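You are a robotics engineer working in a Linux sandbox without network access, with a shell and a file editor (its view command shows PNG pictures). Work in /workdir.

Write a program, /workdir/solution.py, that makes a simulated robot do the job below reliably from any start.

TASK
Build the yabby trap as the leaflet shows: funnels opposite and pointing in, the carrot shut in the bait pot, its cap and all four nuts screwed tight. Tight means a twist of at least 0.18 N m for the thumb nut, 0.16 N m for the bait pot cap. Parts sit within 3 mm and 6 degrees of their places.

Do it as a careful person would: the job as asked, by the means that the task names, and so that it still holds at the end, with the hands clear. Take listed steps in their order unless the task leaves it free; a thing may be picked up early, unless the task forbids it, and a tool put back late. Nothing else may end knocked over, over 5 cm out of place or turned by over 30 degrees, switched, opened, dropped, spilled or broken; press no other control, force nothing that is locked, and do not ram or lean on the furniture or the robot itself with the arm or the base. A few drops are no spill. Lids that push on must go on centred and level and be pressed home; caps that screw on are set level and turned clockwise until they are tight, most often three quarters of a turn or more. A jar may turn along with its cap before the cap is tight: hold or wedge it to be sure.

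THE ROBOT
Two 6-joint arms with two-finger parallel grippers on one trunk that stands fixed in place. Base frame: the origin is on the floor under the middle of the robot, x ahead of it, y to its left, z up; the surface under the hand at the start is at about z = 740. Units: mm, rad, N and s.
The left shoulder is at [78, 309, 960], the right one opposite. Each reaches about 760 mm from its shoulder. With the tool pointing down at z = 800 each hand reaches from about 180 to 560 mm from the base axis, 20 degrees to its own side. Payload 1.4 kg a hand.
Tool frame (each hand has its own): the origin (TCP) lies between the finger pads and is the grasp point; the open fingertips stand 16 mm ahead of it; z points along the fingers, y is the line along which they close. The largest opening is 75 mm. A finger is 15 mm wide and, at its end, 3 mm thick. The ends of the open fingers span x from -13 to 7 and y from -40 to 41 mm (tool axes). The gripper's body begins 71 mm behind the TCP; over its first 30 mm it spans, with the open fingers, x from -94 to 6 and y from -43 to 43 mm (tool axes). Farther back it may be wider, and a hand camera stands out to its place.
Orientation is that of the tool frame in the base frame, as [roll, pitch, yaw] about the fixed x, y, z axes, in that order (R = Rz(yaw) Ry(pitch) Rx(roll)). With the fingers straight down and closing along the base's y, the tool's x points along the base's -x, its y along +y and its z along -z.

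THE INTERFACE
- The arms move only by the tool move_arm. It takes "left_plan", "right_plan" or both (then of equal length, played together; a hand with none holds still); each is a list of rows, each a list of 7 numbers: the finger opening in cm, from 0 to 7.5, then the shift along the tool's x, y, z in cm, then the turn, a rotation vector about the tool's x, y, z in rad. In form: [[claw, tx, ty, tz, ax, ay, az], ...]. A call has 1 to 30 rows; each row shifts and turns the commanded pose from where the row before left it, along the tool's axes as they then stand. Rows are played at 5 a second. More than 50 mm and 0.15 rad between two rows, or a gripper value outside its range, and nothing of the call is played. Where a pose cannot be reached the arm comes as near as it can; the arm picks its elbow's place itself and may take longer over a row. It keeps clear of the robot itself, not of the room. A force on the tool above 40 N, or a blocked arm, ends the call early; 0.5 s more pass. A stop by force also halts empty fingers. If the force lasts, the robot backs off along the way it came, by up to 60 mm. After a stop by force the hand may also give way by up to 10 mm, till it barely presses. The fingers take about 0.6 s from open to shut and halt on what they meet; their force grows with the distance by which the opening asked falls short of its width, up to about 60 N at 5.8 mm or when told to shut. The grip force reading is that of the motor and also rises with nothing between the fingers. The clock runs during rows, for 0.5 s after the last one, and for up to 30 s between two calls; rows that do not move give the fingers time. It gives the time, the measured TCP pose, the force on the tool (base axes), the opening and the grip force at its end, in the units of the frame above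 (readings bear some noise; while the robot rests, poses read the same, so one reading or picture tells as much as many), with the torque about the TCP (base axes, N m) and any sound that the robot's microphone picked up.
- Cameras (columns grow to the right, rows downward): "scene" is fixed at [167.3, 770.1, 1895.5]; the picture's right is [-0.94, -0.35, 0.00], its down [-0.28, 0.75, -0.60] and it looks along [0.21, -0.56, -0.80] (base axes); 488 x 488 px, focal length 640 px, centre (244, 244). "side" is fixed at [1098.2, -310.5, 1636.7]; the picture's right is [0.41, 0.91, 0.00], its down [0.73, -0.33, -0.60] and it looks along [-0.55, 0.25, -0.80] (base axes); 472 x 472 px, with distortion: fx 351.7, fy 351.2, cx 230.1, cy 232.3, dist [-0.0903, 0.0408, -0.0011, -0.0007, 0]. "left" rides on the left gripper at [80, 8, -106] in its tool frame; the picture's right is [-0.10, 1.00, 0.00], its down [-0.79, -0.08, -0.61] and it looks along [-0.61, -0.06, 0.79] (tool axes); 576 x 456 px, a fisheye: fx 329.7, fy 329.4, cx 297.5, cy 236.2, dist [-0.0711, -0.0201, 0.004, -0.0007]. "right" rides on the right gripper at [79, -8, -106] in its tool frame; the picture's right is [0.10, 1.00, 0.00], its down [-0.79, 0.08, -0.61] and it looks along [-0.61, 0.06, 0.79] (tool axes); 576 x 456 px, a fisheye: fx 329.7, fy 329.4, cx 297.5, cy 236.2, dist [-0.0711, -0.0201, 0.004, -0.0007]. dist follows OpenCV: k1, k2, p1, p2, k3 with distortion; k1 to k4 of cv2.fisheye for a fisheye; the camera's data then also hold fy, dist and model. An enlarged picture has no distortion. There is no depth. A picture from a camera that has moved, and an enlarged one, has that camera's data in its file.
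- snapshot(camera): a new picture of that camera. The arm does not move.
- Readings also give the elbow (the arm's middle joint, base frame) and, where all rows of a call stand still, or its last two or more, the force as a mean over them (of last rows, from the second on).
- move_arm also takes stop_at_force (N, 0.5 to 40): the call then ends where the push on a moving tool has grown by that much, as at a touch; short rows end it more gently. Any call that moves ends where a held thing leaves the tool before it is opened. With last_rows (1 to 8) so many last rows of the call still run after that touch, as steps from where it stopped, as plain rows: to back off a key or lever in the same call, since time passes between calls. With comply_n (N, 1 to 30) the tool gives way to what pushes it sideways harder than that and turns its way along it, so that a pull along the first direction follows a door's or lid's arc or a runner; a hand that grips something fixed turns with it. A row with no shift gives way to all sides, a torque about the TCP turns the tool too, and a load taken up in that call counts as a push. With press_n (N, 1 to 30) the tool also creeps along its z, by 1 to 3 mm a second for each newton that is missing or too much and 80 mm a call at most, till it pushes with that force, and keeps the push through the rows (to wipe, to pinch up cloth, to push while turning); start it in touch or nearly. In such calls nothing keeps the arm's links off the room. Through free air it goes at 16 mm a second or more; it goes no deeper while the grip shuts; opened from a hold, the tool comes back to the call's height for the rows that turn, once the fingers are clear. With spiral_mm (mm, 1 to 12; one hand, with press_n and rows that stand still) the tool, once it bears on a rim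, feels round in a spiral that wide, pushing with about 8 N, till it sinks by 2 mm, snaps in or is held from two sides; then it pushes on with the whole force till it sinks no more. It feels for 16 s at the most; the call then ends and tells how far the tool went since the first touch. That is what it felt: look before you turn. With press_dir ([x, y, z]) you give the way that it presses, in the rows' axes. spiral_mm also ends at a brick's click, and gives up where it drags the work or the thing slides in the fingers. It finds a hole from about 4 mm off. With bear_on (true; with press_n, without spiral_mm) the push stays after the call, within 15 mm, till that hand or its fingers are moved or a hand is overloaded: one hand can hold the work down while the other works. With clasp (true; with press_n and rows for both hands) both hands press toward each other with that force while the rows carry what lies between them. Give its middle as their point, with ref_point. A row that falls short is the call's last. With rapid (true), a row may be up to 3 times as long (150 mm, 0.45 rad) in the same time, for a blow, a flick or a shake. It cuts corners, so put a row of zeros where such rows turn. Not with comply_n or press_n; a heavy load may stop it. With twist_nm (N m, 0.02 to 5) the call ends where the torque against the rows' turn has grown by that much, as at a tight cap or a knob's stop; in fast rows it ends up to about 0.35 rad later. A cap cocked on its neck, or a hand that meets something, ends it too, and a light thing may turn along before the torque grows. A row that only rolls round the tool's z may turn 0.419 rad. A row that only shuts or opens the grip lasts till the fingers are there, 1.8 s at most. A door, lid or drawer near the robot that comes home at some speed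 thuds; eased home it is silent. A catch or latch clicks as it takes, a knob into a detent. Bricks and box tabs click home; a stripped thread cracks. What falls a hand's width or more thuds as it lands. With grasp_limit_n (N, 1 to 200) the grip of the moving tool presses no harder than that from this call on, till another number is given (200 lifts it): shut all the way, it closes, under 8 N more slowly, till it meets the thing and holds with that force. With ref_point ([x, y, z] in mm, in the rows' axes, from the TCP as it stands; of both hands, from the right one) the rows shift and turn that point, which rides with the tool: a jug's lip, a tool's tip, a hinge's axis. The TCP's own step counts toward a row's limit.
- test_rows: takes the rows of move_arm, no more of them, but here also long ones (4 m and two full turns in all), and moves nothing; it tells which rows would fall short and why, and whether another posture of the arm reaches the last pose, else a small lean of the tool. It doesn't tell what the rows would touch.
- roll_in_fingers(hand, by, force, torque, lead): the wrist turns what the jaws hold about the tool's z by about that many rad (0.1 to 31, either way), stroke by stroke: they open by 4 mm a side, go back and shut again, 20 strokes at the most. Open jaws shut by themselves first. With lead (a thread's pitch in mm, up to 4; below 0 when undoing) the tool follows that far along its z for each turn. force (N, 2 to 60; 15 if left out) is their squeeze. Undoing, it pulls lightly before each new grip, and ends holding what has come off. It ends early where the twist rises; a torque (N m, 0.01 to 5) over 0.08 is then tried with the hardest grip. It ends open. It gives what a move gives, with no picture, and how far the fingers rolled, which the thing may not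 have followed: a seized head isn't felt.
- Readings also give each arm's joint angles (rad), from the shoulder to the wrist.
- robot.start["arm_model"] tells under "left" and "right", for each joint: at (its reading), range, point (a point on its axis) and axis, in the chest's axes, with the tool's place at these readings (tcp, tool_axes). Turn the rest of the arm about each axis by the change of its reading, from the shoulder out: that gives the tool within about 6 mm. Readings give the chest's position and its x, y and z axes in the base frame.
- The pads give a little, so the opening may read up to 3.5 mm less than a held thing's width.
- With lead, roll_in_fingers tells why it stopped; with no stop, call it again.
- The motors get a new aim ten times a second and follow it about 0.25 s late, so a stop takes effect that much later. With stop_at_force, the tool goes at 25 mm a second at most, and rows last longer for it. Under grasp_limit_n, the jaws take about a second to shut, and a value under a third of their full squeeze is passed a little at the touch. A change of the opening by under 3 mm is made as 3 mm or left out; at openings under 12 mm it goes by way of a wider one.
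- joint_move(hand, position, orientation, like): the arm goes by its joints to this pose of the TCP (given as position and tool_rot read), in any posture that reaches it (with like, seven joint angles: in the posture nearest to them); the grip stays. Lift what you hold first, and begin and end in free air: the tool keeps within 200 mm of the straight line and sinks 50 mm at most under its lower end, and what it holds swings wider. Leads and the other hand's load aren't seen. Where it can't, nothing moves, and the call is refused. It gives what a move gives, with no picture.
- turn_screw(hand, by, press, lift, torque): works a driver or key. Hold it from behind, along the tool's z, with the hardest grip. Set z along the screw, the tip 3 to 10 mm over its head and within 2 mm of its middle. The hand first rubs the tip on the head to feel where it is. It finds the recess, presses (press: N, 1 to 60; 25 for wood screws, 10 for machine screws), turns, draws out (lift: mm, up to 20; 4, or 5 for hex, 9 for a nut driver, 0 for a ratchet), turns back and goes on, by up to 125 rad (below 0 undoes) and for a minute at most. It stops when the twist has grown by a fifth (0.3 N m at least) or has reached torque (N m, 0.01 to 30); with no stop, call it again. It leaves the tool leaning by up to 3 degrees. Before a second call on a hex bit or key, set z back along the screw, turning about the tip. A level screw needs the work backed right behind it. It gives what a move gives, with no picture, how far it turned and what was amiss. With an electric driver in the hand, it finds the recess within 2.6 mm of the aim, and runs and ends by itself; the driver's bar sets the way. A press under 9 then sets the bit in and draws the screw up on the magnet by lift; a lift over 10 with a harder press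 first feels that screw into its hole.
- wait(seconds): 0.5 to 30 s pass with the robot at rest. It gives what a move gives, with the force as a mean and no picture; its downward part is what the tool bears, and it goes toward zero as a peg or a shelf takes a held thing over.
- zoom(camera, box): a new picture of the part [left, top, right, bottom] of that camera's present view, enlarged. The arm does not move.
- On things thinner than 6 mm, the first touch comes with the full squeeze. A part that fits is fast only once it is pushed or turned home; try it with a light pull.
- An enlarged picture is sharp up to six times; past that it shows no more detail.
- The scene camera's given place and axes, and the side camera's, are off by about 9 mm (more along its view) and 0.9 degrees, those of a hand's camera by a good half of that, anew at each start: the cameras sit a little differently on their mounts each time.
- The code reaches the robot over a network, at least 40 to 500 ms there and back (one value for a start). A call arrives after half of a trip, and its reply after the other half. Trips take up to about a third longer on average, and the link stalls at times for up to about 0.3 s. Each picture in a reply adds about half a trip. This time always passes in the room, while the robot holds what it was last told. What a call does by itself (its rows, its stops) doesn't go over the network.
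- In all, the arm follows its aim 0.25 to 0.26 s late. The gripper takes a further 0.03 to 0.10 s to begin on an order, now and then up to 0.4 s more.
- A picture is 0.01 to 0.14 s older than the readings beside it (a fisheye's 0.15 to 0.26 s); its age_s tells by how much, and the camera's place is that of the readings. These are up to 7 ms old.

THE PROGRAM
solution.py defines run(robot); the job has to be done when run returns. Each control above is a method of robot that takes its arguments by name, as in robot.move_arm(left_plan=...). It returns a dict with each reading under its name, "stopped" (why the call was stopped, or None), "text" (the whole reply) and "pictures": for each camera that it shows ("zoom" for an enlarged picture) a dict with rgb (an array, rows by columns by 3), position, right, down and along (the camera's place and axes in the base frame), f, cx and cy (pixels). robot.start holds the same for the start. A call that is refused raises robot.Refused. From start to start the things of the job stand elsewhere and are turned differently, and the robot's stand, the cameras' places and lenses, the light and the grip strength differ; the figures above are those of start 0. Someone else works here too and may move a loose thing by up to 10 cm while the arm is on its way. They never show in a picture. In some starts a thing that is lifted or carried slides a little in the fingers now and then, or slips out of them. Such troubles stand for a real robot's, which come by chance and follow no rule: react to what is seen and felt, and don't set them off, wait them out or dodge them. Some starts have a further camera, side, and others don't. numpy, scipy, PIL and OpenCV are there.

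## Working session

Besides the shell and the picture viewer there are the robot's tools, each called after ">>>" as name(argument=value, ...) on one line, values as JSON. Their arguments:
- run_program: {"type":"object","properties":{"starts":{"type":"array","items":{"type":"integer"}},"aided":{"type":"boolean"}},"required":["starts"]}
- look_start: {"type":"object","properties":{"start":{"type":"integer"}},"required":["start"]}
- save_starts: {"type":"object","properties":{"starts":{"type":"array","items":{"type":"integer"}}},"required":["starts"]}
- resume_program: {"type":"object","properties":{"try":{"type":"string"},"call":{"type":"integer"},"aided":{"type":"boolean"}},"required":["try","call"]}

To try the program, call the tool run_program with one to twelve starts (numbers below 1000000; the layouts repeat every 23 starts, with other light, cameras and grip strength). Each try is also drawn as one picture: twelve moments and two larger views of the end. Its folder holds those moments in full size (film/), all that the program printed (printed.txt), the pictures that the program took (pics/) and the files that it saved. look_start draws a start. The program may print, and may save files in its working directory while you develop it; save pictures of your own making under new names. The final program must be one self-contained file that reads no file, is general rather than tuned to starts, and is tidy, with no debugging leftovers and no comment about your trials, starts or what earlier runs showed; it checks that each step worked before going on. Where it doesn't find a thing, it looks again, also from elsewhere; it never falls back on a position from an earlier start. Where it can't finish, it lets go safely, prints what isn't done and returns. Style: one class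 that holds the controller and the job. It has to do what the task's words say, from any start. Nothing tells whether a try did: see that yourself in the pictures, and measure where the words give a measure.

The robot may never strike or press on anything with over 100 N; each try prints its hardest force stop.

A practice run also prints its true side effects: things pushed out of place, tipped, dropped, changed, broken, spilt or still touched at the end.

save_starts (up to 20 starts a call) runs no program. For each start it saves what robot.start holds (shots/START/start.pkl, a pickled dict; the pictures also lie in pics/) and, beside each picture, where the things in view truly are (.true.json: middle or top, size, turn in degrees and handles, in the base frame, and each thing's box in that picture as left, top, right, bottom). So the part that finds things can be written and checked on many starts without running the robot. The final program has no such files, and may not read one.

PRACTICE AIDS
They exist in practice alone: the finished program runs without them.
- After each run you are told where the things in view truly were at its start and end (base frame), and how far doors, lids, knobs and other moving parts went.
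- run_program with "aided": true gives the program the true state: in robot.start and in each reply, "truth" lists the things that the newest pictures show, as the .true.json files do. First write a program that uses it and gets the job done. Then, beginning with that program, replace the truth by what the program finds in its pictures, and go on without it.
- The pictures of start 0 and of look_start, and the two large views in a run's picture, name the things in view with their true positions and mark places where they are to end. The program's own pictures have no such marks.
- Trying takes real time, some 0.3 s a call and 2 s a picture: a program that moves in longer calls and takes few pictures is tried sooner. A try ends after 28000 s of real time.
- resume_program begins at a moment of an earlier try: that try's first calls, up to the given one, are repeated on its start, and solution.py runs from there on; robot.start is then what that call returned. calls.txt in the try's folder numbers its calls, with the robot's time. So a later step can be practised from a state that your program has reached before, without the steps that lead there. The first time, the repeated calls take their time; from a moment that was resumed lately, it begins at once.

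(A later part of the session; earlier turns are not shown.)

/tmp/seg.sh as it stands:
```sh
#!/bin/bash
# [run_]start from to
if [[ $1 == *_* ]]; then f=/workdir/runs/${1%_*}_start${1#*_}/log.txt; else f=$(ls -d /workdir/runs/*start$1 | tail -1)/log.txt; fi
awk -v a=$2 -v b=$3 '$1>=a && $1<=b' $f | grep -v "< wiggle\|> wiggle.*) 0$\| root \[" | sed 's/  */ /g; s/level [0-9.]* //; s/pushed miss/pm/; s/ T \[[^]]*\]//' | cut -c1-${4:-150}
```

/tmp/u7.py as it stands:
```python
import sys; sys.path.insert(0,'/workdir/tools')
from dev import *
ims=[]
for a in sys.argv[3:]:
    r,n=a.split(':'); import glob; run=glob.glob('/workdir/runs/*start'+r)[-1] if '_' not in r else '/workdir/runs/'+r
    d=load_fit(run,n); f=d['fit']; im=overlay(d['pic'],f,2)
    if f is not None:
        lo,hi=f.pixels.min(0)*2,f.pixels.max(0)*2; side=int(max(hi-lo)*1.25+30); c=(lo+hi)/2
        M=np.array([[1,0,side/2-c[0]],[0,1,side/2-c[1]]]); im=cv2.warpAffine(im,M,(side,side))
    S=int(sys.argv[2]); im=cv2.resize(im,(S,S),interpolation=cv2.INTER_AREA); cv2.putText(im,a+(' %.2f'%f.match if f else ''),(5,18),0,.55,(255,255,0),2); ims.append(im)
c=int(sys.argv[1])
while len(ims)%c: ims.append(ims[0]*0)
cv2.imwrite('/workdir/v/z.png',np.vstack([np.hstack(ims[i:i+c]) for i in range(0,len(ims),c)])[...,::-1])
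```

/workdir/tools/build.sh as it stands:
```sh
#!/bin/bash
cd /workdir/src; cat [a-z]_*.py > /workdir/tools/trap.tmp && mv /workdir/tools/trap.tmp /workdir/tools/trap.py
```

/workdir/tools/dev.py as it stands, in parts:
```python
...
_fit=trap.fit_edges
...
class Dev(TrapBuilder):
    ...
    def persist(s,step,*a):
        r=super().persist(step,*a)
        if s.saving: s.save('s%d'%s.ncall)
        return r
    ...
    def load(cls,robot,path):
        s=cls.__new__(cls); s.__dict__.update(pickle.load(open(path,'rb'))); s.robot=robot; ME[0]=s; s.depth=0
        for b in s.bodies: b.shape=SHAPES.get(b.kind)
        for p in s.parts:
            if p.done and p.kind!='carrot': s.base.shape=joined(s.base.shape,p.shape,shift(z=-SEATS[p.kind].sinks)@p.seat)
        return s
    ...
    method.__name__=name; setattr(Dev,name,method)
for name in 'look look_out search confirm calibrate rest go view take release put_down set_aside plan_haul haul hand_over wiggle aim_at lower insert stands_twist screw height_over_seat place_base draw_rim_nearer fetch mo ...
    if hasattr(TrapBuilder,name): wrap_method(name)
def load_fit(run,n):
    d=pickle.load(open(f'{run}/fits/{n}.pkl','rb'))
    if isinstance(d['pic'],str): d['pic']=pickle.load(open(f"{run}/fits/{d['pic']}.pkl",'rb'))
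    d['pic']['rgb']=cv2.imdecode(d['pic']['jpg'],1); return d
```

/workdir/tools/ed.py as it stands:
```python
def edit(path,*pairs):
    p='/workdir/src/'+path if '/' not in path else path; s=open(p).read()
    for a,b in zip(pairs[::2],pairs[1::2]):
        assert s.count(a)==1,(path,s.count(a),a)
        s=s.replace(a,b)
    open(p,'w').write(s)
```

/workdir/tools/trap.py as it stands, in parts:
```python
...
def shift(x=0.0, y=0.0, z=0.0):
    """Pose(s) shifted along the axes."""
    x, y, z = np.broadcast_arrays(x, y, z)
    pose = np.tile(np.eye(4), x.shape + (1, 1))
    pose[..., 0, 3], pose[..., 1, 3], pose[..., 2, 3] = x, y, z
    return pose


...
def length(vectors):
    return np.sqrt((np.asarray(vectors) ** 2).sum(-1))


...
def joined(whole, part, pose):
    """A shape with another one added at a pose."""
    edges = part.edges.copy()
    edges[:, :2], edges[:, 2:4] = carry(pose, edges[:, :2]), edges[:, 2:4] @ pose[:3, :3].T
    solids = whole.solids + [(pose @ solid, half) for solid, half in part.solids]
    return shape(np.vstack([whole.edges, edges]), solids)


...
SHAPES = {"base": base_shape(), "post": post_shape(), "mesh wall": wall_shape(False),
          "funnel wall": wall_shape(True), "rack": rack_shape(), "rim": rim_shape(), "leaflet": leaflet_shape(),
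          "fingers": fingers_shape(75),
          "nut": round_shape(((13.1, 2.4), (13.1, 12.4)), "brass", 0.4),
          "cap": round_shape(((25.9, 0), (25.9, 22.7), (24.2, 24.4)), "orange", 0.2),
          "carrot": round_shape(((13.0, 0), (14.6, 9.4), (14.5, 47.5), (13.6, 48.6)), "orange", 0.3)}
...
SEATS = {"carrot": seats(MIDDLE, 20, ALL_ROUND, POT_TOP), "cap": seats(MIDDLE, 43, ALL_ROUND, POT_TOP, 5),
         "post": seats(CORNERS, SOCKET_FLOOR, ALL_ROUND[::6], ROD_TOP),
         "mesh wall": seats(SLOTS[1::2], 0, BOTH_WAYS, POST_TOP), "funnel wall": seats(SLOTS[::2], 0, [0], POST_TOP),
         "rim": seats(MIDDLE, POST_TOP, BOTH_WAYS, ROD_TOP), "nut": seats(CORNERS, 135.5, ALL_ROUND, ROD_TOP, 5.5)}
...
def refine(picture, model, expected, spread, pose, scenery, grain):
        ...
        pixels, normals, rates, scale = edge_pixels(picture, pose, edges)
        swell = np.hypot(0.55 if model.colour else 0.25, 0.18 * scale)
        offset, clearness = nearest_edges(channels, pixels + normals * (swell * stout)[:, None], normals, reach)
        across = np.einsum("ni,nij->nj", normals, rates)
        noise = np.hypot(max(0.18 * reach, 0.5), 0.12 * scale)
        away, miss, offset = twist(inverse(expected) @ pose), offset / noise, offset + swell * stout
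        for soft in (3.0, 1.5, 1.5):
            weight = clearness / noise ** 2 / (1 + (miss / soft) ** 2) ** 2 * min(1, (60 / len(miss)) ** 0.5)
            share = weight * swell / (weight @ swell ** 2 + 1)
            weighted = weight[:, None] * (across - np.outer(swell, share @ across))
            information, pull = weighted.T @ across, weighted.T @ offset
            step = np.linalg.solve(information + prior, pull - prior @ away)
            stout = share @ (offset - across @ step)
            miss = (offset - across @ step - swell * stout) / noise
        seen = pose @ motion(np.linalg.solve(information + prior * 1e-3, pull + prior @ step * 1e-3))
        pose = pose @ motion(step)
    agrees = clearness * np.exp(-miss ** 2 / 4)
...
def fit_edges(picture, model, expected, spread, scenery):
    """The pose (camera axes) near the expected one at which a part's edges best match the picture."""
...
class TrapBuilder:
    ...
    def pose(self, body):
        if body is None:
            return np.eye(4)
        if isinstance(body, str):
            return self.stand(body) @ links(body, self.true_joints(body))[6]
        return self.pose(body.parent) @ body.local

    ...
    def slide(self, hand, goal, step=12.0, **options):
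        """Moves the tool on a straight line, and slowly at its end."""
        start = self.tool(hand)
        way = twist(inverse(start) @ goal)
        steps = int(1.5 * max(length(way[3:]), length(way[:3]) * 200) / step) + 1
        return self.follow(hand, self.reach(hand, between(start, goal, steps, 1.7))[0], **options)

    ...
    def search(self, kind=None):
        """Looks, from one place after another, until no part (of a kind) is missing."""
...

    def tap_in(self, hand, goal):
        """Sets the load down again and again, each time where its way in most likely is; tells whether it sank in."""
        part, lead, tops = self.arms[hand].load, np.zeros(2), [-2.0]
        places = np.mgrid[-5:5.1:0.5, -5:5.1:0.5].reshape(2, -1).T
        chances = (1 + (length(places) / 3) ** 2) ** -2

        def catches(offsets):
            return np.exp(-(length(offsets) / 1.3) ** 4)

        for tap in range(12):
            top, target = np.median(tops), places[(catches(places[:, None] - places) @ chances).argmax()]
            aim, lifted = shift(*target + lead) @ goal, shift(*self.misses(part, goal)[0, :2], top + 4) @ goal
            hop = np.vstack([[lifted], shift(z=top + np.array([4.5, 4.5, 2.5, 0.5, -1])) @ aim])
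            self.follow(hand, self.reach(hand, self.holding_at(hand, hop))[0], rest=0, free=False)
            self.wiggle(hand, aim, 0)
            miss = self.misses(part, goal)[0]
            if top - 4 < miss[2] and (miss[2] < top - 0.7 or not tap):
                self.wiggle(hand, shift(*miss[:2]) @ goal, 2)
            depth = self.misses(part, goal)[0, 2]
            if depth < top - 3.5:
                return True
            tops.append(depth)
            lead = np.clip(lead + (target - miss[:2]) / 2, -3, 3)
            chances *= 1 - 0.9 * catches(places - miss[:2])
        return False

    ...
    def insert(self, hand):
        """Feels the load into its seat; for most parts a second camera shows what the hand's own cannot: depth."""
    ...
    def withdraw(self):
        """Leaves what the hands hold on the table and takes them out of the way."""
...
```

```bash
cd /workdir; python3 /tmp/x5.py 045; grep -n "> view\|< view\|> screw\|> insert\|STOPPED\|> rest\|> go\|LOW" runs/045_start341/log.txt | cut -c1-170 | head -70
```

```text
nut 10 n 1 match 0.92 taps [1] bad 0
nut 20 n 1 match 0.95 taps [37] bad 0
nut 30 n 1 match 0.95 taps [1] bad 0
{'run': '045_341', 'kind': 'nut', 'hand': 'r', 'tilt': 20, 'at': (207, 103), 'taps': 37, 'tries': 4, 'bad': 0, 'call': 883} [0.95]
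21: 877 1974     > go right P(500 -563 817 y150 t20) P(509 -568 789 y150 t20) P(518 -573 761 y150 t20) P(518 -573 796 y150 t20)
26: 883 1989   > insert right
27: 883 1989    > go right P(207 102 930 y-104 t20) P(207 102 905 y-104 t20) P(207 102 898 y-104 t20)
28: 883 1989     > rest left
30: 886 2004    > view left [nut@206,101 base@320,-7] [207.  102.6 882.2] [200 450] [P(207 102 905 y-104 t20) P(207 102 898 y-104 t20)]
31: 886 2004    < view False 
186: 956 2126     fit 905 scene base match 0.38 level 0.36 n 253 surprise 1.9 stout 0.1 move [-0.  -0.   0.  -0.8 -0.8  0.1] LOW
187: 956 2126     fit 906 scene base match 0.42 level 0.44 n 253 surprise 2.0 stout 0.2 move [-0.   0.   0.6 -2.4 -2.   0. ] LOW
196: 958 2126     fit 915 right base match 0.43 level 0.44 n 266 surprise 3.3 stout 1.0 move [-0.  -0.1 -0.3  1.3 -1.7  0.3] LOW
260: 989 2186     fit 921 scene base match 0.41 level 0.38 n 251 surprise 2.1 stout 0.8 move [-0.  -0.   0.1 -0.4 -0.9  0.1] LOW
261: 989 2186     fit 922 scene base match 0.44 level 0.41 n 251 surprise 1.7 stout -0.0 move [-0.  -0.   0.6 -0.4 -2.4 -0. ] LOW
304:1003 2209   > screw nut@189,82
305:1003 2209    > go left P(190 83 918 y-119 t0) P(188 82 896 y1 t0)
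306:1003 2209     > rest right
385:1074 2437    STOPPED move_arm stopped in row 17 (left hand): the torque grew by the amount asked; the commanded pose is now the measured one
404:1089 2459    STOPPED move_arm stopped in row 5 (left hand): the torque grew by the amount asked; the commanded pose is now the measured one
436:1098 2467     > go right P(334 -417 818 y150 t10) P(338 -419 789 y150 t10) P(343 -422 759 y150 t10) P(343 -422 794 y150 t10)
442:1108 2484   > insert right
443:1108 2484    > go right P(433 -121 926 y-144 t10) P(433 -120 901 y-144 t10) P(433 -120 895 y-144 t10)
444:1109 2489    > view left [nut@433,-119 base@309,-20] [ 432.  -121.1  881.9] [200 450] [P(433 -120 901 y-144 t10) P(433 -120 895 y-144 t10)]
445:1112 2501    < view True 
453:1114 2501     fit 1006 left base match 0.45 level 0.43 n 262 surprise 3.3 stout 0.7 move [-0.1 -0.1  0.   0.4 -0.   0.5] LOW
464:1119 2505     fit 1016 right base match 0.45 level 0.48 n 318 surprise 0.7 stout -0.1 move [ 0.  -0.  -0.   0.1  0.2  0. ] LOW
465:1119 2505     fit 1017 right base match 0.45 level 0.48 n 321 surprise 0.6 stout 0.1 move [ 0.  -0.  -0.   0.1  0.2  0. ] LOW
466:1119 2505     fit 1018 right base match 0.44 level 0.48 n 318 surprise 0.8 stout 0.1 move [ 0.  -0.  -0.   0.1  0.3 -0. ] LOW
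500:1131 2530   > screw nut@432,-119
501:1131 2530    > go right P(432 -119 918 y-38 t0) P(432 -121 896 y90 t0)
502:1131 2530     > rest left
504:1135 2544    fit 1030 right base match 0.41 level 0.38 n 477 surprise 1.5 stout -0.2 move [ 0.1 -0.1  0.1  0.7  1.1  0.3] LOW
505:1135 2544    fit 1031 right base match 0.40 level 0.37 n 484 surprise 0.9 stout -0.1 move [ 0.1 -0.   0.1  0.6  1.1  0.1] LOW
506:1135 2544    fit 1032 right base match 0.42 level 0.39 n 473 surprise 1.3 stout 0.6 move [-0.  -0.1 -0.   0.1  2.1  0.1] LOW
512:1142 2564    fit 1034 right base match 0.43 level 0.40 n 468 surprise 2.6 stout 0.7 move [ 0.  -0.2 -0.3  1.6 -0.3  0.4] LOW
513:1142 2564    fit 1035 right base match 0.44 level 0.41 n 464 surprise 1.4 stout 0.1 move [ 0.1 -0.  -0.4  2.1 -0.7  0.3] LOW
514:1142 2564    fit 1036 right base match 0.44 level 0.41 n 471 surprise 0.8 stout -0.1 move [ 0.  -0.  -0.4  2.1 -0.8  0.2] LOW
522:1150 2588    fit 1040 right base match 0.45 level 0.42 n 469 surprise 1.1 stout 0.0 move [ 0.  -0.1 -0.4  1.9 -0.8  0.3] LOW
536:1164 2629    fit 1046 right base match 0.45 level 0.43 n 466 surprise 1.7 stout 0.5 move [-0.  -0.1 -0.1  1.  -0.4  0.2] LOW
538:1164 2629    fit 1048 right base match 0.45 level 0.42 n 464 surprise 1.3 stout 0.4 move [ 0.  -0.1 -0.2  1.2 -0.5  0.3] LOW
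544:1171 2649    fit 1050 right base match 0.44 level 0.42 n 464 surprise 1.6 stout 0.9 move [-0.  -0.1 -0.1  0.4 -0.1  0.3] LOW
545:1171 2649    fit 1051 right base match 0.45 level 0.43 n 463 surprise 1.4 stout 0.8 move [-0.  -0.1 -0.2  0.4  0.   0.3] LOW
546:1171 2649    fit 1052 right base match 0.45 level 0.43 n 464 surprise 1.3 stout 0.9 move [ 0.  -0.1 -0.1  0.5 -0.1  0.4] LOW
552:1179 2673    fit 1054 right base match 0.43 level 0.42 n 460 surprise 1.4 stout 0.5 move [ 0.  -0.1 -0.  -0.1  0.1  0.4] LOW
553:1179 2673    fit 1055 right base match 0.44 level 0.42 n 456 surprise 1.4 stout 0.4 move [ 0.  -0.1 -0.1  0.   0.2  0.5] LOW
554:1179 2673    fit 1056 right base match 0.43 level 0.42 n 463 surprise 1.1 stout 0.5 move [ 0.  -0.1 -0.  -0.   0.2  0.4] LOW
568:1193 2713    fit 1062 right base match 0.45 level 0.43 n 463 surprise 1.3 stout 0.4 move [ 0.  -0.1 -0.1  0.8 -0.2  0.3] LOW
569:1193 2713    fit 1063 right base match 0.45 level 0.43 n 461 surprise 0.9 stout 0.2 move [ 0.  -0.1 -0.2  0.9 -0.2  0.3] LOW
581:1204 2747    STOPPED move_arm stopped in row 23 (right hand): the torque grew by the amount asked; the commanded pose is now the measured one
610:1212 2754     > go right P(333 -515 812 y136 t30) P(343 -525 786 y136 t30) P(354 -536 760 y136 t30) P(354 -536 795 y136 t30)
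615:1219 2769   > insert right
616:1219 2769    > go right P(409 98 929 y-130 t30) P(409 98 904 y-130 t30) P(409 98 897 y-130 t30)
617:1221 2778    > view left [nut@409,101 base@310,-19] [411.7 101.7 882. ] [200 450] [P(409 98 904 y-130 t30) P(409 98 897 y-130 t30)]
618:1222 2785    < view True 
664:1240 2810   > screw nut@411,102
665:1240 2810    > go left P(412 103 918 y-95 t0) P(411 102 896 y36 t0)
666:1240 2810     > rest right
745:1312 3044    STOPPED move_arm stopped in row 24 (left hand): the torque grew by the amount asked; the commanded pose is now the measured one
765:1318 3052  > rest left
767:1320 3058  > rest right
```

```bash
cd /workdir; /tmp/seg.sh 045_341 886 1003 150 | grep -v " pm " | head -90; /tmp/seg.sh 045_341 886 1003 150 | grep " pm " | awk '{print $1,$8,$9,$10,$11,$12}' | cut -c1-40 | paste - - - - | head -32
```

```text
 886 2004 > view left [nut@206,101 base@320,-7] [207. 102.6 882.2] [200 450] [P(207 102 905 y-104 t20) P(207 102 898 y-104 t20)]
 886 2004 < view False 
 886 2004 > aim_at right P(207 103 894 y106 t0) [scene]
 887 2004 fit 869 scene base match 0.67 n 258 surprise 1.8 stout 0.2 move [-0. -0. 0.1 -0.8 0.6 0.1]
 887 2004 fit 870 scene base match 0.67 n 258 surprise 0.9 stout 0.3 move [-0. -0. 0.2 -1.2 0.9 -0. ]
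 887 2004 fit 871 scene base match 0.69 n 255 surprise 0.4 stout 0.2 move [ 0. -0. 0.2 -1.2 1.1 0. ]
 887 2004 fit 872 scene nut none
 887 2004 fit 873 scene nut none
 887 2004 fit 874 scene nut none
 888 2004 fit 875 scene base match 0.70 n 204 surprise 1.4 stout 0.5 move [ 0. -0. 0.1 0.1 -0. -0.3]
 888 2004 fit 876 scene nut match 0.87 n 14 surprise 0.7 stout 0.4 move [-0. -0. -0. 0.4 -0.4 0.3]
 890 2007 > aim_at right P(206 103 882 y106 t0) [scene right]
 891 2007 fit 877 scene base match 0.67 n 257 surprise 1.0 stout 0.3 move [ 0. -0. 0. -0.4 0.4 -0.1]
 891 2007 fit 878 scene base match 0.68 n 257 surprise 0.6 stout 0.3 move [ 0. -0. 0.1 -0.6 0.5 -0. ]
 891 2007 fit 879 scene base match 0.69 n 255 surprise 0.4 stout 0.3 move [ 0. -0. 0.1 -0.6 0.5 -0.1]
 891 2007 fit 880 scene nut none
 891 2007 fit 881 scene nut none
 891 2007 fit 882 scene nut none
 892 2007 fit 883 scene base match 0.69 n 213 surprise 1.6 stout 0.5 move [ 0. 0. 0. 0.1 -0.1 -0.3]
 892 2007 fit 884 scene nut match 0.86 n 12 surprise 0.8 stout -0.6 move [ 0. 0.1 0. -0.1 0.1 0.8]
 893 2007 fit 885 right base match 0.46 n 257 surprise 1.2 stout 1.0 move [-0. -0. 0. 0.1 -0.2 -0.1]
 893 2007 fit 886 right base match 0.47 n 256 surprise 1.2 stout 1.0 move [-0. -0. 0. 1.1 -0.2 -0.1]
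 893 2007 fit 887 right base match 0.47 n 258 surprise 1.2 stout 0.7 move [ 0. -0.1 -0.1 -0.3 -0.4 0.2]
 893 2007 fit 888 right nut match 0.95 n 20 surprise 3.1 stout -2.8 move [ 0.1 0.2 0. -0.1 -0.2 -0.5]
 894 2007 fit 889 right base match 0.48 n 800 surprise 2.0 stout -1.3 move [-0. -0.1 -0. 0. 0.1 -0.1]
 894 2007 fit 890 right nut match 0.95 n 24 surprise 2.6 stout -2.3 move [ 0.1 0. 0. 0.3 -0. -0.1]
 894 2007 > tap_in right P(206 103 882 y106 t0)
 896 2014 > wiggle right P(206 102 882 y106 t0) 2
 899 2023 > wiggle right P(206 103 882 y106 t0) 2
 920 2063 < tap_in False 
 922 2066 > aim_at right P(206 103 882 y106 t0) [scene right]
 923 2066 fit 891 scene base match 0.70 n 258 surprise 1.2 stout 0.3 move [ 0. -0. 0.1 -0.6 0.3 -0.1]
 923 2066 fit 892 scene base match 0.69 n 258 surprise 0.7 stout 0.4 move [ 0. -0. 0.2 -0.8 0.4 0. ]
 923 2066 fit 893 scene base match 0.69 n 257 surprise 0.5 stout 0.4 move [ 0. -0. 0.2 -0.9 0.4 0. ]
 923 2066 fit 894 scene nut none
 923 2066 fit 895 scene nut none
 923 2066 fit 896 scene nut none
 924 2066 fit 897 scene base match 0.70 n 215 surprise 1.7 stout 0.5 move [ 0. 0. 0.1 0.1 -0.2 -0.3]
 924 2066 fit 898 scene nut match 0.85 n 12 surprise 0.6 stout 0.1 move [ 0. 0.1 0. -0. 0.2 0.9]
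 925 2066 fit 899 right base match 0.49 n 258 surprise 1.5 stout 1.0 move [-0. -0. -0. 0.5 -0.7 0.1]
 925 2066 fit 900 right base match 0.49 n 257 surprise 1.0 stout 0.7 move [ 0. -0. -0. 0.7 -0.7 0.1]
 925 2066 fit 901 right base match 0.49 n 258 surprise 1.2 stout 0.7 move [ 0. -0.1 -0.1 0. -0.7 0.2]
 925 2066 fit 902 right nut match 0.96 n 20 surprise 2.9 stout -2.6 move [ 0.1 0.2 -0. 0. -0.1 -0.5]
 926 2066 fit 903 right base match 0.50 n 813 surprise 1.8 stout 0.9 move [ 0. 0. -0.1 0. 0.2 -0.1]
 926 2066 fit 904 right nut match 0.94 n 24 surprise 2.4 stout -2.2 move [ 0.1 0.1 -0. 0.2 -0. -0.1]
 926 2066 > tap_in right P(205 103 882 y106 t0)
 928 2072 > wiggle right P(206 102 882 y106 t0) 2
 931 2082 > wiggle right P(205 103 882 y106 t0) 2
 952 2121 < tap_in False 
 955 2126 > aim_at right P(205 103 882 y106 t0) [scene right]
 956 2126 fit 905 scene base match 0.38 n 253 surprise 1.9 stout 0.1 move [-0. -0. 0. -0.8 -0.8 0.1] LOW
 956 2126 fit 906 scene base match 0.42 n 253 surprise 2.0 stout 0.2 move [-0. 0. 0.6 -2.4 -2. 0. ] LOW
 956 2126 fit 907 scene base match 0.66 n 254 surprise 2.2 stout 0.2 move [-0. -0. 2.5 -5. -4.8 0. ]
 956 2126 fit 908 scene nut none
 956 2126 fit 909 scene nut none
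 956 2126 fit 910 scene nut none
 957 2126 fit 911 scene base match 0.71 n 199 surprise 2.5 stout 0.5 move [ 0. -0. -0.1 0.3 -0.4 -0.3]
 957 2126 fit 912 scene nut match 0.67 n 13 surprise 3.1 stout 1.0 move [ 0.2 0.2 0.1 -1.5 1.5 1.5]
 957 2126 fit 913 scene nut match 0.75 n 13 surprise 1.4 stout 0.1 move [-0.1 -0.1 0. -2.3 1.5 2. ]
 957 2126 fit 914 scene nut match 0.73 n 12 surprise 0.8 stout -0.0 move [ 2. 2.5 0.1 -3.2 2.1 2.6]
 958 2126 fit 915 right base match 0.43 n 266 surprise 3.3 stout 1.0 move [-0. -0.1 -0.3 1.3 -1.7 0.3] LOW
 958 2126 fit 916 right base match 0.46 n 263 surprise 2.1 stout 1.4 move [ 0.1 -0.1 -0.2 1.6 -1.9 0.4]
 958 2126 fit 917 right base match 0.46 n 260 surprise 1.8 stout 1.2 move [ 0.1 -0.1 -0.2 1.6 -2. 0.5]
 958 2126 fit 918 right nut match 0.80 n 21 surprise 3.3 stout -1.8 move [ 0. 0. 0. -0.3 0.1 -1.8]
 959 2126 fit 919 right base match 0.51 n 629 surprise 3.6 stout 0.9 move [ 0.1 -0.2 -0.3 1.1 0.1 0.8]
 959 2126 fit 920 right nut match 0.82 n 25 surprise 1.1 stout -1.0 move [-0.1 -0.3 0. 0.1 -0.1 -0.1]
 959 2126 > tap_in right P(197 93 882 y108 t0)
 961 2132 > wiggle right P(197 93 882 y108 t0) 2
 964 2142 > wiggle right P(197 93 882 y108 t0) 2
 985 2182 < tap_in False 
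 988 2186 > aim_at right P(197 93 882 y108 t0) [scene right]
 989 2186 fit 921 scene base match 0.41 n 251 surprise 2.1 stout 0.8 move [-0. -0. 0.1 -0.4 -0.9 0.1] LOW
 989 2186 fit 922 scene base match 0.44 n 251 surprise 1.7 stout -0.0 move [-0. -0. 0.6 -0.4 -2.4 -0. ] LOW
 989 2186 fit 923 scene base match 0.69 n 250 surprise 2.0 stout 0.3 move [ 0. -0. 2.3 -4.1 -4.6 0. ]
 989 2186 fit 924 scene nut none
 989 2186 fit 925 scene nut none
 989 2186 fit 926 scene nut none
 990 2186 fit 927 scene base match 0.69 n 195 surprise 2.3 stout 0.7 move [ 0. 0. -0.1 -0.3 -0.4 -0.1]
 990 2186 fit 928 scene nut match 0.78 n 15 surprise 2.2 stout 0.1 move [ 0. -0.1 0. -1.1 1.1 0.5]
 991 2186 fit 929 right base match 0.46 n 259 surprise 3.5 stout 2.2 move [ 0. -0.1 -0.3 1.4 -0.6 0.4]
 991 2186 fit 930 right base match 0.47 n 262 surprise 3.0 stout 1.8 move [ 0.1 -0.1 -0.4 1.4 -1. 0.9]
 991 2186 fit 931 right base match 0.48 n 260 surprise 3.1 stout 1.7 move [ 0.2 -0.1 -0.3 1.6 -1.2 1.1]
 991 2186 fit 932 right nut match 0.85 n 21 surprise 2.1 stout -1.8 move [-0.1 -0.1 0. 0. -0. -0.5]
 992 2186 fit 933 right base match 0.55 n 614 surprise 4.0 stout 2.2 move [ 0. -0.1 -0.2 0. 0.1 0.2]
 992 2186 fit 934 right nut match 0.86 n 27 surprise 1.7 stout -1.4 move [-0.1 -0.3 0. 0.2 -0.1 -0. ]
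 992 2186 > tap_in right P(189 83 882 y110 t0)
 994 2192 > wiggle right P(188 82 882 y110 t0) 2
 995 2199 < tap_in True 
 995 2199 > has_entered right [scene] 0
 995 2199 > aim_at right P(189 83 882 y110 t0) [scene]
895 tcp [205.3 100.9 906.3] lag	896 r tcp [205.9 100.8 903.9]	897 r tcp [205.6 101.3 900.8]	898 r tcp [205.6 101.7 900.9]
899 r tcp [205.5 101.5 900.1]	900 r tcp [205. 101.3 900.1]	901 r tcp [205.1 101.2 900.6]	902 r tcp [204.8 101.5 900.2]
903 r tcp [205.1 102.2 900.4]	904 r tcp [205.4 101.9 900.1]	905 r tcp [205.1 101.4 899.7]	906 r tcp [205. 101.3 899.7]
907 r tcp [206. 101.8 900.3]	908 tcp [205.4 101.8 900. ]	909 tcp [206.7 101.8 900.3] lag	910 tcp [206.1 101.7 900. ]
911 tcp [205.3 101.6 900. ]	912 r tcp [205.4 101.3 899.9]	913 tcp [204.9 101.5 899.9] lag	914 r tcp [205. 101.1 899.6]
915 r tcp [205.3 102.1 900.5]	916 r tcp [205.2 102. 900.4]	917 r tcp [204.8 101.4 900.2]	918 r tcp [204.8 101.1 899.8]
919 r tcp [204.7 101.7 901.6]	920 r tcp [204.3 101.7 900.6]	921 r tcp [204.5 100.8 914.7]	927 tcp [204.8 101.1 902.1] lag
928 r tcp [205.2 100.4 900.2]	929 tcp [205. 100.6 899.9] lag	930 r tcp [204.6 101. 900.3]	931 r tcp [204.9 100.6 900.
932 tcp [204.7 100.8 899.8] lag	933 r tcp [204.8 101.2 900.2]	934 r tcp [204.5 101. 899.7]	935 tcp [204.6 101.2 900.2] lag
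936 tcp [204.7 100.7 899.6] lag	937 tcp [205.4 101.7 900.2] lag	938 tcp [205.6 101.4 899.9] lag	939 tcp [205.7 101.5 899.7] lag
940 r tcp [205.4 101.1 899.6]	941 tcp [205.6 101. 899.3] lag	942 tcp [205.5 100.7 899.2] lag	943 tcp [205.1 101.1 899.5] lag
944 tcp [205.2 100.7 899.8] lag	945 tcp [205.2 101. 899.4] lag	946 tcp [204.8 100.5 899.5] lag	947 tcp [205.1 100.7 899.5] lag
948 tcp [205.2 100.4 899.7] lag	949 tcp [204.9 100.6 899.6] lag	950 r tcp [204.9 100.2 899.6]	951 tcp [204.8 101. 900.4] lag
952 r tcp [204.8 100.5 899.9]	953 r tcp [200.4 91.5 901.1]	960 tcp [196.5 92.2 900.1] lag	961 r tcp [196.8 91.7 900.
962 tcp [196.6 91.8 900.1] lag	963 r tcp [196.5 92. 900.1]	964 r tcp [196.7 91.7 900.	965 tcp [196.4 91.8 900.1] lag
966 tcp [195.9 92.2 900. ]	967 r tcp [195.9 91.8 899.9]	968 tcp [195.9 92. 899.9] lag	969 ] r tcp [196.1 91.4
970 tcp [196.6 91.3 899.7] lag	971 tcp [196.5 91.1 899.9] lag	972 tcp [196.7 91.6 900.1] lag	973 r tcp [196.4 91.2 899.9]
974 tcp [196.8 91.5 900.5] lag	975 r tcp [196.6 91. 900.	976 tcp [196.5 91.6 900.4] lag	977 r tcp [196.7 91.1 899.8]
978 tcp [196.5 91.8 900.7] lag	979 r tcp [196.5 91.2 900.3]	980 tcp [196.3 91.4 899.9] lag	981 tcp [196. 91.2 900.1] lag
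982 tcp [196.1 91.7 900.4] lag	983 r tcp [196. 90.9 899.9]	984 tcp [196.3 91.5 900.4] lag	985 tcp [196.4 91.2 900.5] lag
986 r tcp [192.5 83.5 902.2]	993 tcp [188.5 82.4 900.7] lag	994 tcp [188.5 82. 900.1] lag	995 r tcp [188.6 81.9 899.9]
999 tcp [189. 82.1 900.1] lag	1000 r tcp [188.9 81.6 899.6]	1001 tcp [188.6 82.3 900.3] lag	
```

```bash
cd /workdir; cat /tmp/mockall2.out | tail -25 | cut -c1-150; cat > /tmp/y4.py <<'EOF'
import re,glob,collections,numpy as np,sys
np.set_printoptions(precision=1,suppress=True,linewidth=200)
R=collections.defaultdict(list)
for f in sorted(glob.glob('/workdir/runs/%s*/log.txt'%sys.argv[1])):
    st=0
    for l in open(f):
        m=re.search(r'> take ([\w ]+)@.* choice\((\w+) tilt (\d+)',l)
        if m: kind,hand,tilt=m.groups()
        if '> tap_in' in l: st=1; zs=[]
        if st:
            m=re.search(r'< wiggle \[(.*)\]',l)
            if m: zs.append(float(m[1].split()[2]))
            if '< tap_in' in l:
                st=0; R[kind].append((f.split('/')[3][-3:],'True' in l,zs))
for k,v in R.items():
    print(k,'final',np.sort([z[-1] for _,ok,z in v if ok]))
    for r,ok,z in v:
        if len(z)>2 and k=='nut': print('  ',r,ok,np.array(z))
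    print(k,'contact',np.sort([np.median(z[:-2]) for _,ok,z in v if len(z)>2]))
EOF
python3 /tmp/y4.py '04[35]'
```

```text
 0 nut@361,4>320 220 y-110 haul base@588,-44>325 -18 y0 
 1 cap@382,-145>360 -300 y-89 nut@329,-18>300 280 y94 nut@318,119>280 380 y136 haul base@571,102>315 36 y-0 
 2 nut@368,-115>380 -400 y61 haul base@610,52>325 6 y0 
 3 nut@320,-119>320 -240 y-8 nut@314,-5>320 -360 y-151 nut@506,-56>420 -400 y171 haul base@423,211>325 0 y-0 cap@650,-304>440 -280 y-18 
 4 nut@343,-131>300 -280 y-52 haul base@606,-49>310 -30 y0 post@670,317>420 420 y-65 post@419,419>280 200 y-111 nut@478,-237>380 -360 y-131 haul rim@7
 5 nut@354,-55>420 -240 y-68 nut@420,-136>400 -340 y-9 haul base@602,49>325 -0 y0 
 6 nut@334,-155>300 -240 y-25 nut@417,-84>420 -220 y80 haul base@583,15>325 -0 y0 
 7 nut@420,-177>420 -220 y1 nut@379,56>300 260 y-157 haul base@573,49>325 6 y-0 
 8 cap@329,-63>280 -420 y38 nut@405,-93>420 -220 y-32 haul base@570,112>325 0 y-0 
 9 rim@594,-134>560 -300 y92 nut@277,-70>280 -420 y70 nut@338,207>280 400 y92 nut@361,-115>260 -240 y-95 haul base@500,213>325 0 y-0 
 10 carrot@289,-198>300 -260 y-28 nut@365,7>300 240 y-44 haul base@573,-42>325 -6 y0 
 11 cap@456,-192>420 -320 y14 nut@436,88>280 300 y17 nut@406,-118>300 -420 y74 nut@370,-7>280 -220 y-161 haul base@638,105>325 0 y0 
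 12 nut@334,70>300 260 y180 nut@382,-42>320 -320 y-102 haul base@595,47>330 18 y-2 
 13 nut@455,-197>420 -260 y160 haul base@625,-40>325 -18 y0 nut@608,-228>360 -360 y-115 nut@529,-419>400 -460 y90 haul rim@787,-336>627 -336 y-175 
 14 carrot@462,-173>440 -260 y79 nut@330,79>280 240 y-112 nut@330,-112>320 -240 y32 haul base@598,34>325 0 y-0 
 15 nut@372,76>280 240 y-34 nut@333,3>300 -260 y1 haul base@577,19>325 0 y0 
 16 cap@370,-159>360 -260 y-85 nut@334,80>300 260 y33 nut@418,-22>440 -360 y-22 haul base@623,-22>325 -0 y0 
 17 nut@396,50>340 260 y177 nut@442,-32>440 -240 y144 haul base@623,7>325 -0 y0 
 18 nut@382,121>300 260 y114 nut@469,-167>440 -220 y135 haul base@574,14>325 -0 y0 
 19 cap@497,-134>400 -240 y7 haul base@301,7>325 -6 y-0 nut@543,-369>360 -300 y-62 haul rim@767,-253>607 -253 y-5 
 20 nut@351,115>320 260 y-77 nut@374,-53>300 -260 y-100 haul base@571,62>325 0 y0 
 21 cap@410,-21>300 280 y115 nut@380,-143>280 -240 y-170 nut@300,-89>280 -400 y-40 haul base@620,104>325 6 y-0 
 22 rim@592,165>700 180 y-25 carrot@391,-82>480 -220 y47 nut@279,213>40 660 y-33 nut@273,121>560 -300 y26 nut@476,44>560 -140 y5 nut@247,161>360 660 y
carrot final [-14.  -11.2 -10.3  -9.9  -9.9  -8.7  -8.4  -8.1  -6.9  -6.7  -6.4  -6.2]
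carrot contact []
post final [-14.2 -12.9 -12.9 -12.7 -12.4 -12.3 -12.1 -12.1 -11.9 -11.3 -11.3 -11.1 -11.  -10.8 -10.7 -10.7 -10.5 -10.5 -10.4 -10.3 -10.2  -9.7  -9.7  -9.3  -9.2  -9.1  -9.   -8.9  -8.8  -8.6  -8.5  -8.5  -8.4
  -7.8  -7.8  -7.7  -7.2  -7.2  -7.1  -7.1  -6.9  -6.7  -6.7  -6.3  -6.2  -5.9  -5.9  -3.4]
post contact [-0.5 -0.5  0.2  0.4  1.3  1.8]
nut final [-8.6 -8.5 -8.4 -8.3 -8.1 -8.  -7.8 -7.8 -7.8 -7.7 -7.6 -7.5 -7.5 -7.5 -7.4 -7.4 -7.4 -7.3 -7.2 -7.2 -7.2 -7.1 -7.  -7.  -7.  -7.  -7.  -6.9 -6.8 -6.8 -6.8 -6.8 -6.7 -6.7 -6.6 -6.6 -6.6 -6.5 -6.4
 -6.4 -6.3 -6.2 -6.2 -6.2 -6.  -5.9 -5.8 -5.7 -5.6]
   332 True [-0.5 -0.4 -5.  -6.4]
   333 True [-0.9 -0.9 -5.7]
   333 True [-2.3 -2.1 -2.1 -1.8 -1.9 -1.4 -1.8 -2.1 -2.  -2.1 -7.2]
   334 True [-1.  -2.4 -1.5 -5.3 -7.8]
   337 True [-1.5 -1.3 -1.5 -1.6 -1.5 -1.4 -1.2 -7.2]
   337 True [-1.2 -1.3 -1.  -1.1 -1.4 -0.9 -1.  -1.2 -1.1 -1.  -6.8]
   337 True [-1.2 -1.3 -1.3 -1.3 -1.2 -1.1 -7. ]
   337 True [-0.9 -1.8 -1.2 -1.2 -1.2 -6.4]
   338 True [-2.6 -3.8 -2.9 -2.6 -2.5 -2.2 -3.3 -7. ]
   339 False [-1.6 -1.6 -1.6 -1.6 -1.6 -1.9 -1.6 -1.3 -1.5 -1.3 -1.7 -1.4 -1.5]
   339 True [-1.6 -2.2 -2.1 -2.1 -2.2 -2.  -2.1 -2.  -2.  -1.9 -7.5]
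   340 False [-1.6 -1.8 -1.2 -1.  -1.2 -1.  -0.5 -0.2 -0.3 -0.6  0.  -0.8 -0.5]
   340 False [-0.8 -0.8 -0.2 -0.3 -0.4 -0.7 -0.6 -0.7 -0.7 -0.4  0.1 -0.4 -0.1]
   340 False [-1.5 -4.7 -1.4 -1.4 -1.1 -0.8 -0.6 -1.1 -1.  -0.8 -0.7 -0.5 -0.2]
   340 False [-1.5 -4.9 -2.2 -1.4 -1.7 -1.4 -1.3 -1.1 -1.1 -0.9 -1.3 -1.1 -1.1]
   341 False [-3.  -2.8 -3.  -2.6 -2.5 -2.8 -3.2 -3.4 -2.9 -2.8 -2.2 -3.  -3. ]
   341 False [-3.  -3.8 -3.3 -3.5 -3.8 -3.8 -3.8 -4.  -3.1 -6.8 -6.7 -3.3 -3.8 -3.3]
   341 False [-3.5 -4.  -3.9 -4.  -3.6 -4.3 -4.  -4.  -4.2 -7.4 -7.4 -6.3 -7.  -3.8 -4.  -3.9]
   341 False [-4.  -3.7 -4.1 -3.9 -4.  -3.8 -3.9 -3.9 -4.  -7.  -6.9 -3.9 -4.1 -3.9 -6.4 -6.4]
   342 True [-1.7 -1.9 -7.8]
   342 True [-2.2 -2.3 -1.9 -2.  -2.1 -2.3 -8.3]
   342 True [-2.3 -2.6 -2.3 -2.2 -7.4]
   343 True [-0.9 -1.7 -1.2 -1.4 -1.8 -5.2 -7.4]
   341 False [-0.9 -4.  -4.7 -4.7 -4.6 -4.7 -5.  -4.8 -4.8 -4.9 -5.2 -4.4 -5.  -4.2]
   341 False [-4.8 -5.2 -5.1 -5.3 -5.4 -5.4 -5.1 -5.5 -5.8 -5.3 -5.5 -5.3 -5.4 -5.1]
   341 False [-5.4 -5.3 -5.4 -5.3 -5.5 -5.5 -5.5 -5.5 -5.4 -5.6 -5.1 -5.3 -5.5 -4.9]
nut contact [-5.4 -5.3 -4.7 -4.  -4.  -3.8 -2.8 -2.6 -2.3 -2.1 -2.1 -2.  -1.7 -1.6 -1.5 -1.5 -1.4 -1.4 -1.3 -1.2 -1.1 -1.1 -1.  -0.9 -0.6 -0.5]
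```

```bash
cd /workdir; python3 /tmp/u7.py 3 400 045_start341:888 045_start341:890 045_start341:884 045_start341:904 045_start341:912 045_start341:889
```

```text
(no output)
```

View /workdir/v/z.png

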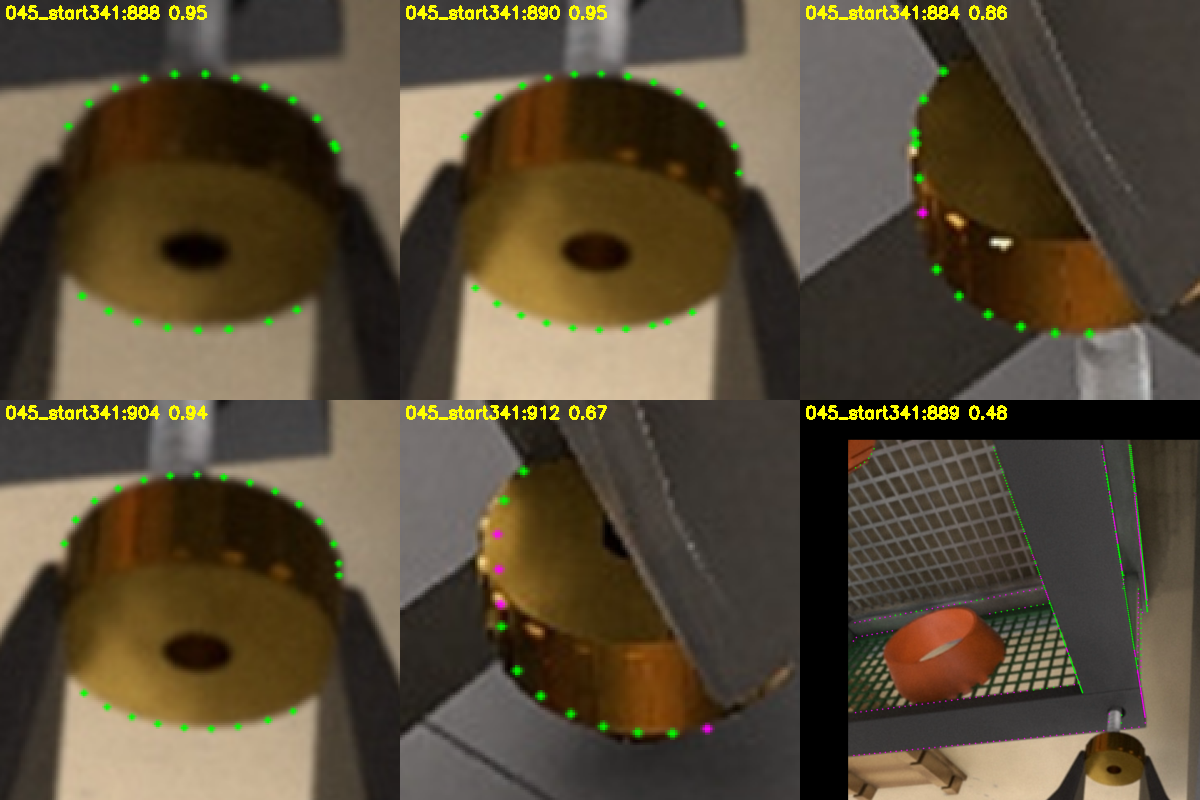

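```bash
cd /workdir; python3 - <<'EOF'
import sys; sys.path.insert(0,'tools')
from ed import edit
edit('f_fit.py',
'''    def tap_in(self, hand, goal):''','''    def is_caught(self, hand):
        """Tells whether something keeps the load from being moved to and fro."""
        part, tool, places = self.arms[hand].load, self.tool(hand), []
        for aside in (5, -5):
            self.slide(hand, tool @ shift(0, aside), step=6, free=False)
            places.append(self.pose(part)[:2, 3])
        return length(places[1] - places[0]) < 4.5

    def tap_in(self, hand, goal):''',
'''np.zeros(2), [-2.0]''','''np.zeros(2), [-1.0]''',
'''            if depth < top - 3.5:
                return True
''','''            if (not tap or depth < top - 2) and self.is_caught(hand) if part.kind == "nut" else depth < top - 3.5:
                return True
''')
edit('b_vision.py','''(weight @ swell ** 2 + 1)''','''(weight @ swell ** 2 + 1 / (1 + stout ** 2 / 2))''')
EOF
cp tools/trap.py /tmp/trap_old.py; tools/build.sh; sed -i 's/tap_in has_entered/tap_in is_caught has_entered/' tools/dev.py
cat > /tmp/y5.py <<'EOF'
import sys,glob,random,collections; sys.path.insert(0,'/workdir/tools'); sys.path.insert(0,'/tmp')
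from dev import *
import dev,trap_old
random.seed(1); fs=glob.glob('/workdir/runs/043_*/fits/[0-9]*.pkl'); random.shuffle(fs); S=collections.defaultdict(list)
for f in fs[:900]:
    run=f.split('/fits')[0]; d=load_fit(run,f.split('/')[-1][:-4])
    if d['kind'] in('base','fingers','leaflet') and random.random()<.7: continue
    sh=SHAPES[d['kind']]
    if d['kind']=='base':
        for k,seat in d['built']:
            if k!='carrot': sh=joined(sh,SHAPES[k],shift(z=-SEATS[k].sinks)@seat)
    a=trap_old.fit_edges(d['pic'],sh,d['expected'],d['spread'],d['scenery']); b=dev._fit(d['pic'],sh,d['expected'],d['spread'],d['scenery'])
    if a is None or b is None: continue
    S[d['kind'],a.match>.55].append((b.match-a.match,b.surprise-a.surprise,length((a.pose-b.pose)[:3,3])))
for k in sorted(S): v=np.array(S[k]); print(k,len(v),np.round(v.mean(0),3).tolist(),np.round(abs(v).max(0),2).tolist())
EOF
python3 /tmp/y5.py
```

```text
('base', np.False_) 18 [0.0, 0.011, 0.01] [0.0, 0.08, 0.04]
('base', np.True_) 94 [0.0, 0.009, 0.006] [0.02, 0.46, 0.2]
('cap', np.True_) 23 [-0.001, 0.018, 0.024] [0.03, 0.25, 0.17]
('carrot', np.True_) 15 [-0.002, 0.019, 0.043] [0.03, 0.17, 0.25]
('fingers', np.True_) 1 [0.0, -0.0, 0.0] [0.0, 0.0, 0.0]
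('funnel wall', np.True_) 27 [0.001, 0.072, 0.099] [0.02, 0.98, 0.87]
('mesh wall', np.True_) 38 [0.001, 0.089, 0.159] [0.02, 1.22, 1.48]
('nut', np.False_) 4 [-0.0, -0.0, 0.006] [0.0, 0.0, 0.02]
('nut', np.True_) 171 [0.002, 0.033, 0.028] [0.04, 0.3, 0.23]
('post', np.False_) 24 [0.003, 0.074, 0.432] [0.03, 0.65, 4.34]
('post', np.True_) 104 [0.001, 0.032, 0.03] [0.03, 0.44, 0.41]
('rack', np.False_) 4 [-0.001, 0.015, 0.122] [0.0, 0.04, 0.32]
('rack', np.True_) 2 [0.002, 0.064, 0.376] [0.0, 0.1, 0.5]
('rim', np.False_) 23 [-0.002, 0.038, 3.398] [0.05, 0.84, 70.86]
('rim', np.True_) 65 [0.0, 0.009, 0.004] [0.01, 0.15, 0.06]
```

>>> resume_program(try="runs/043_start341", call=875)

```text
start 341: the program ran to its end; ended at 2919 s after 361 calls; force stops 0; side effects: none; picture: runs/046_start341/film.png
truly, at the start (base frame, mm): yabby trap base middle [301.0, 7.0, 811.0], turned -177.0 degrees; corner post middle [362.0, 451.0, 796.0], turned -102.0 degrees; mesh wall middle [556.0, 143.0, 800.0], turned 2.0 degrees; corner post middle [420.0, 386.0, 796.0], turned -99.0 degrees; mesh wall middle [554.0, 197.0, 800.0], turned 2.0 degrees; corner post middle [465.0, 511.0, 796.0], turned -89.0 degrees; funnel wall middle [551.0, 260.0, 800.0], turned 2.0 degrees; corner post middle [354.0, 334.0, 796.0], turned -70.0 degrees; funnel wall middle [550.0, 314.0, 800.0], turned 2.0 degrees; carrot chunk middle [428.0, -336.0, 764.0], turned -105.0 degrees; top rim middle [767.0, -253.0, 764.0], turned -5.0 degrees; thumb nut middle [344.0, -422.0, 746.0], turned 110.0 degrees; thumb nut middle [302.0, -204.0, 746.0], turned 41.0 degrees; thumb nut middle [543.0, -369.0, 746.0], turned -108.0 degrees; thumb nut middle [521.0, -574.0, 746.0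], turned -37.0 degrees; bait pot cap middle [497.0, -134.0, 752.0], turned -16.0 degrees
truly, at the end (base frame, mm): yabby trap base middle [319.0, -8.0, 811.0], turned -179.0 degrees; corner post middle [432.0, -118.0, 806.0], turned 179.0 degrees; mesh wall middle [207.0, -9.0, 808.0], turned -89.0 degrees; corner post middle [206.0, 103.0, 806.0], turned -91.0 degrees; mesh wall middle [431.0, -6.0, 808.0], turned -90.0 degrees; corner post middle [430.0, 105.0, 806.0], turned -86.0 degrees; funnel wall middle [319.0, -110.0, 808.0], turned 1.0 degrees; corner post middle [208.0, -121.0, 806.0], turned -88.0 degrees; funnel wall middle [317.0, 94.0, 808.0], turned -180.0 degrees; top rim middle [318.0, -9.0, 886.0], turned 1.0 degrees; thumb nut middle [432.0, -119.0, 876.0], turned 148.0 degrees; thumb nut middle [208.0, -121.0, 876.0], turned 47.0 degrees; thumb nut middle [430.0, 105.0, 876.0], turned -5.0 degrees; thumb nut middle [206.0, 103.0, 876.0], turned -29.0 degrees; bait pot cap middle [319.0, -8.0, 791.0], turned -26.0 degrees; wall rack middle [553.0, 223.0, 755.0], turned 2.0 degrees
The trap is built.
```

```bash
cd /workdir; python3 /tmp/x5.py 046; grep -A3 "> is_caught" runs/046_start341/log.txt | sed 's/  */ /g' | cut -c1-130 | head -24; cat > solution.py <<'EOF'
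import sys; sys.path.insert(0,'/workdir/tools')
from dev import *
def run(robot):
    s=Dev.load(robot,'/workdir/runs/043_start341/s121.pkl'); s.persist(s.mount,'cap'); s.withdraw()
EOF
```

```text
nut 10 n 1 match 0.96 taps [1] bad 0
nut 20 n 1 match 0.95 taps [1] bad 0
nut 30 n 1 match 0.16 taps [2] bad 0
 896 2019 > is_caught right
 897 2020 pushed miss [ 4.8 -0.9 0.1] r tcp [206. 102.8 899.8] lag [17 -8 10 -4 5 9] F [2.9, 1.5, 1.9] T [-0.03, 0.32, 0.09] gap 2
 898 2022 pushed miss [-3.6 1.3 0.3] r tcp [207.4 102.5 899.8] lag [-11 4 -1 0 1 -3] F [-4.2, -2.9, -1.0] T [0.06, -0.27, -0.03] g
 898 2022 < is_caught True 
--
1020 2338 > is_caught right
1021 2340 pushed miss [ 2.2 -3.5 0.8] r tcp [ 433.1 -117.6 895.1] lag [16 -4 9 -1 -1 9] F [4.2, -0.2, 1.4] T [0.24, 0.05, 0.02] ga
1022 2341 pushed miss [-2.4 3.9 0.5] r tcp [ 433.7 -118.8 894.6] lag [-13 7 -4 -2 -3 -9] F [-7.7, -0.2, -2.7] T [-0.21, -0.46, -0.
1022 2341 < is_caught True 
--
1133 2627 > is_caught right
1134 2628 pushed miss [0.3 0.4 1.1] r tcp [421.6 101.7 904.1] lag [ 5 -4 0 -9 3 9] F [0.0, -1.4, -1.5] T [-0.03, 0.0, 0.02] gap 22
1135 2630 pushed miss [0.1 3.1 0.7] r tcp [428.5 97.4 903.6] lag [-4 -4 6 -2 2 -7] F [2.7, 4.1, 1.2] T [-0.07, 0.11, -0.03] gap 22
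1135 2630 < is_caught False 
--
1138 2640 > is_caught right
1139 2641 pushed miss [ 2.8 -2.3 0.3] r tcp [428.3 102.6 898.5] lag [13 -3 -5 -7 4 7] F [-1.2, -2.9, -0.7] T [0.18, 0.1, 0.06] gap
1140 2642 pushed miss [-3.4 3.5 -0.4] r tcp [429.2 101.4 897.6] lag [-12 -2 1 -2 -4 -4] F [-0.8, 0.8, 0.1] T [-0.28, -0.02, -0.09]
1140 2642 < is_caught True 
```

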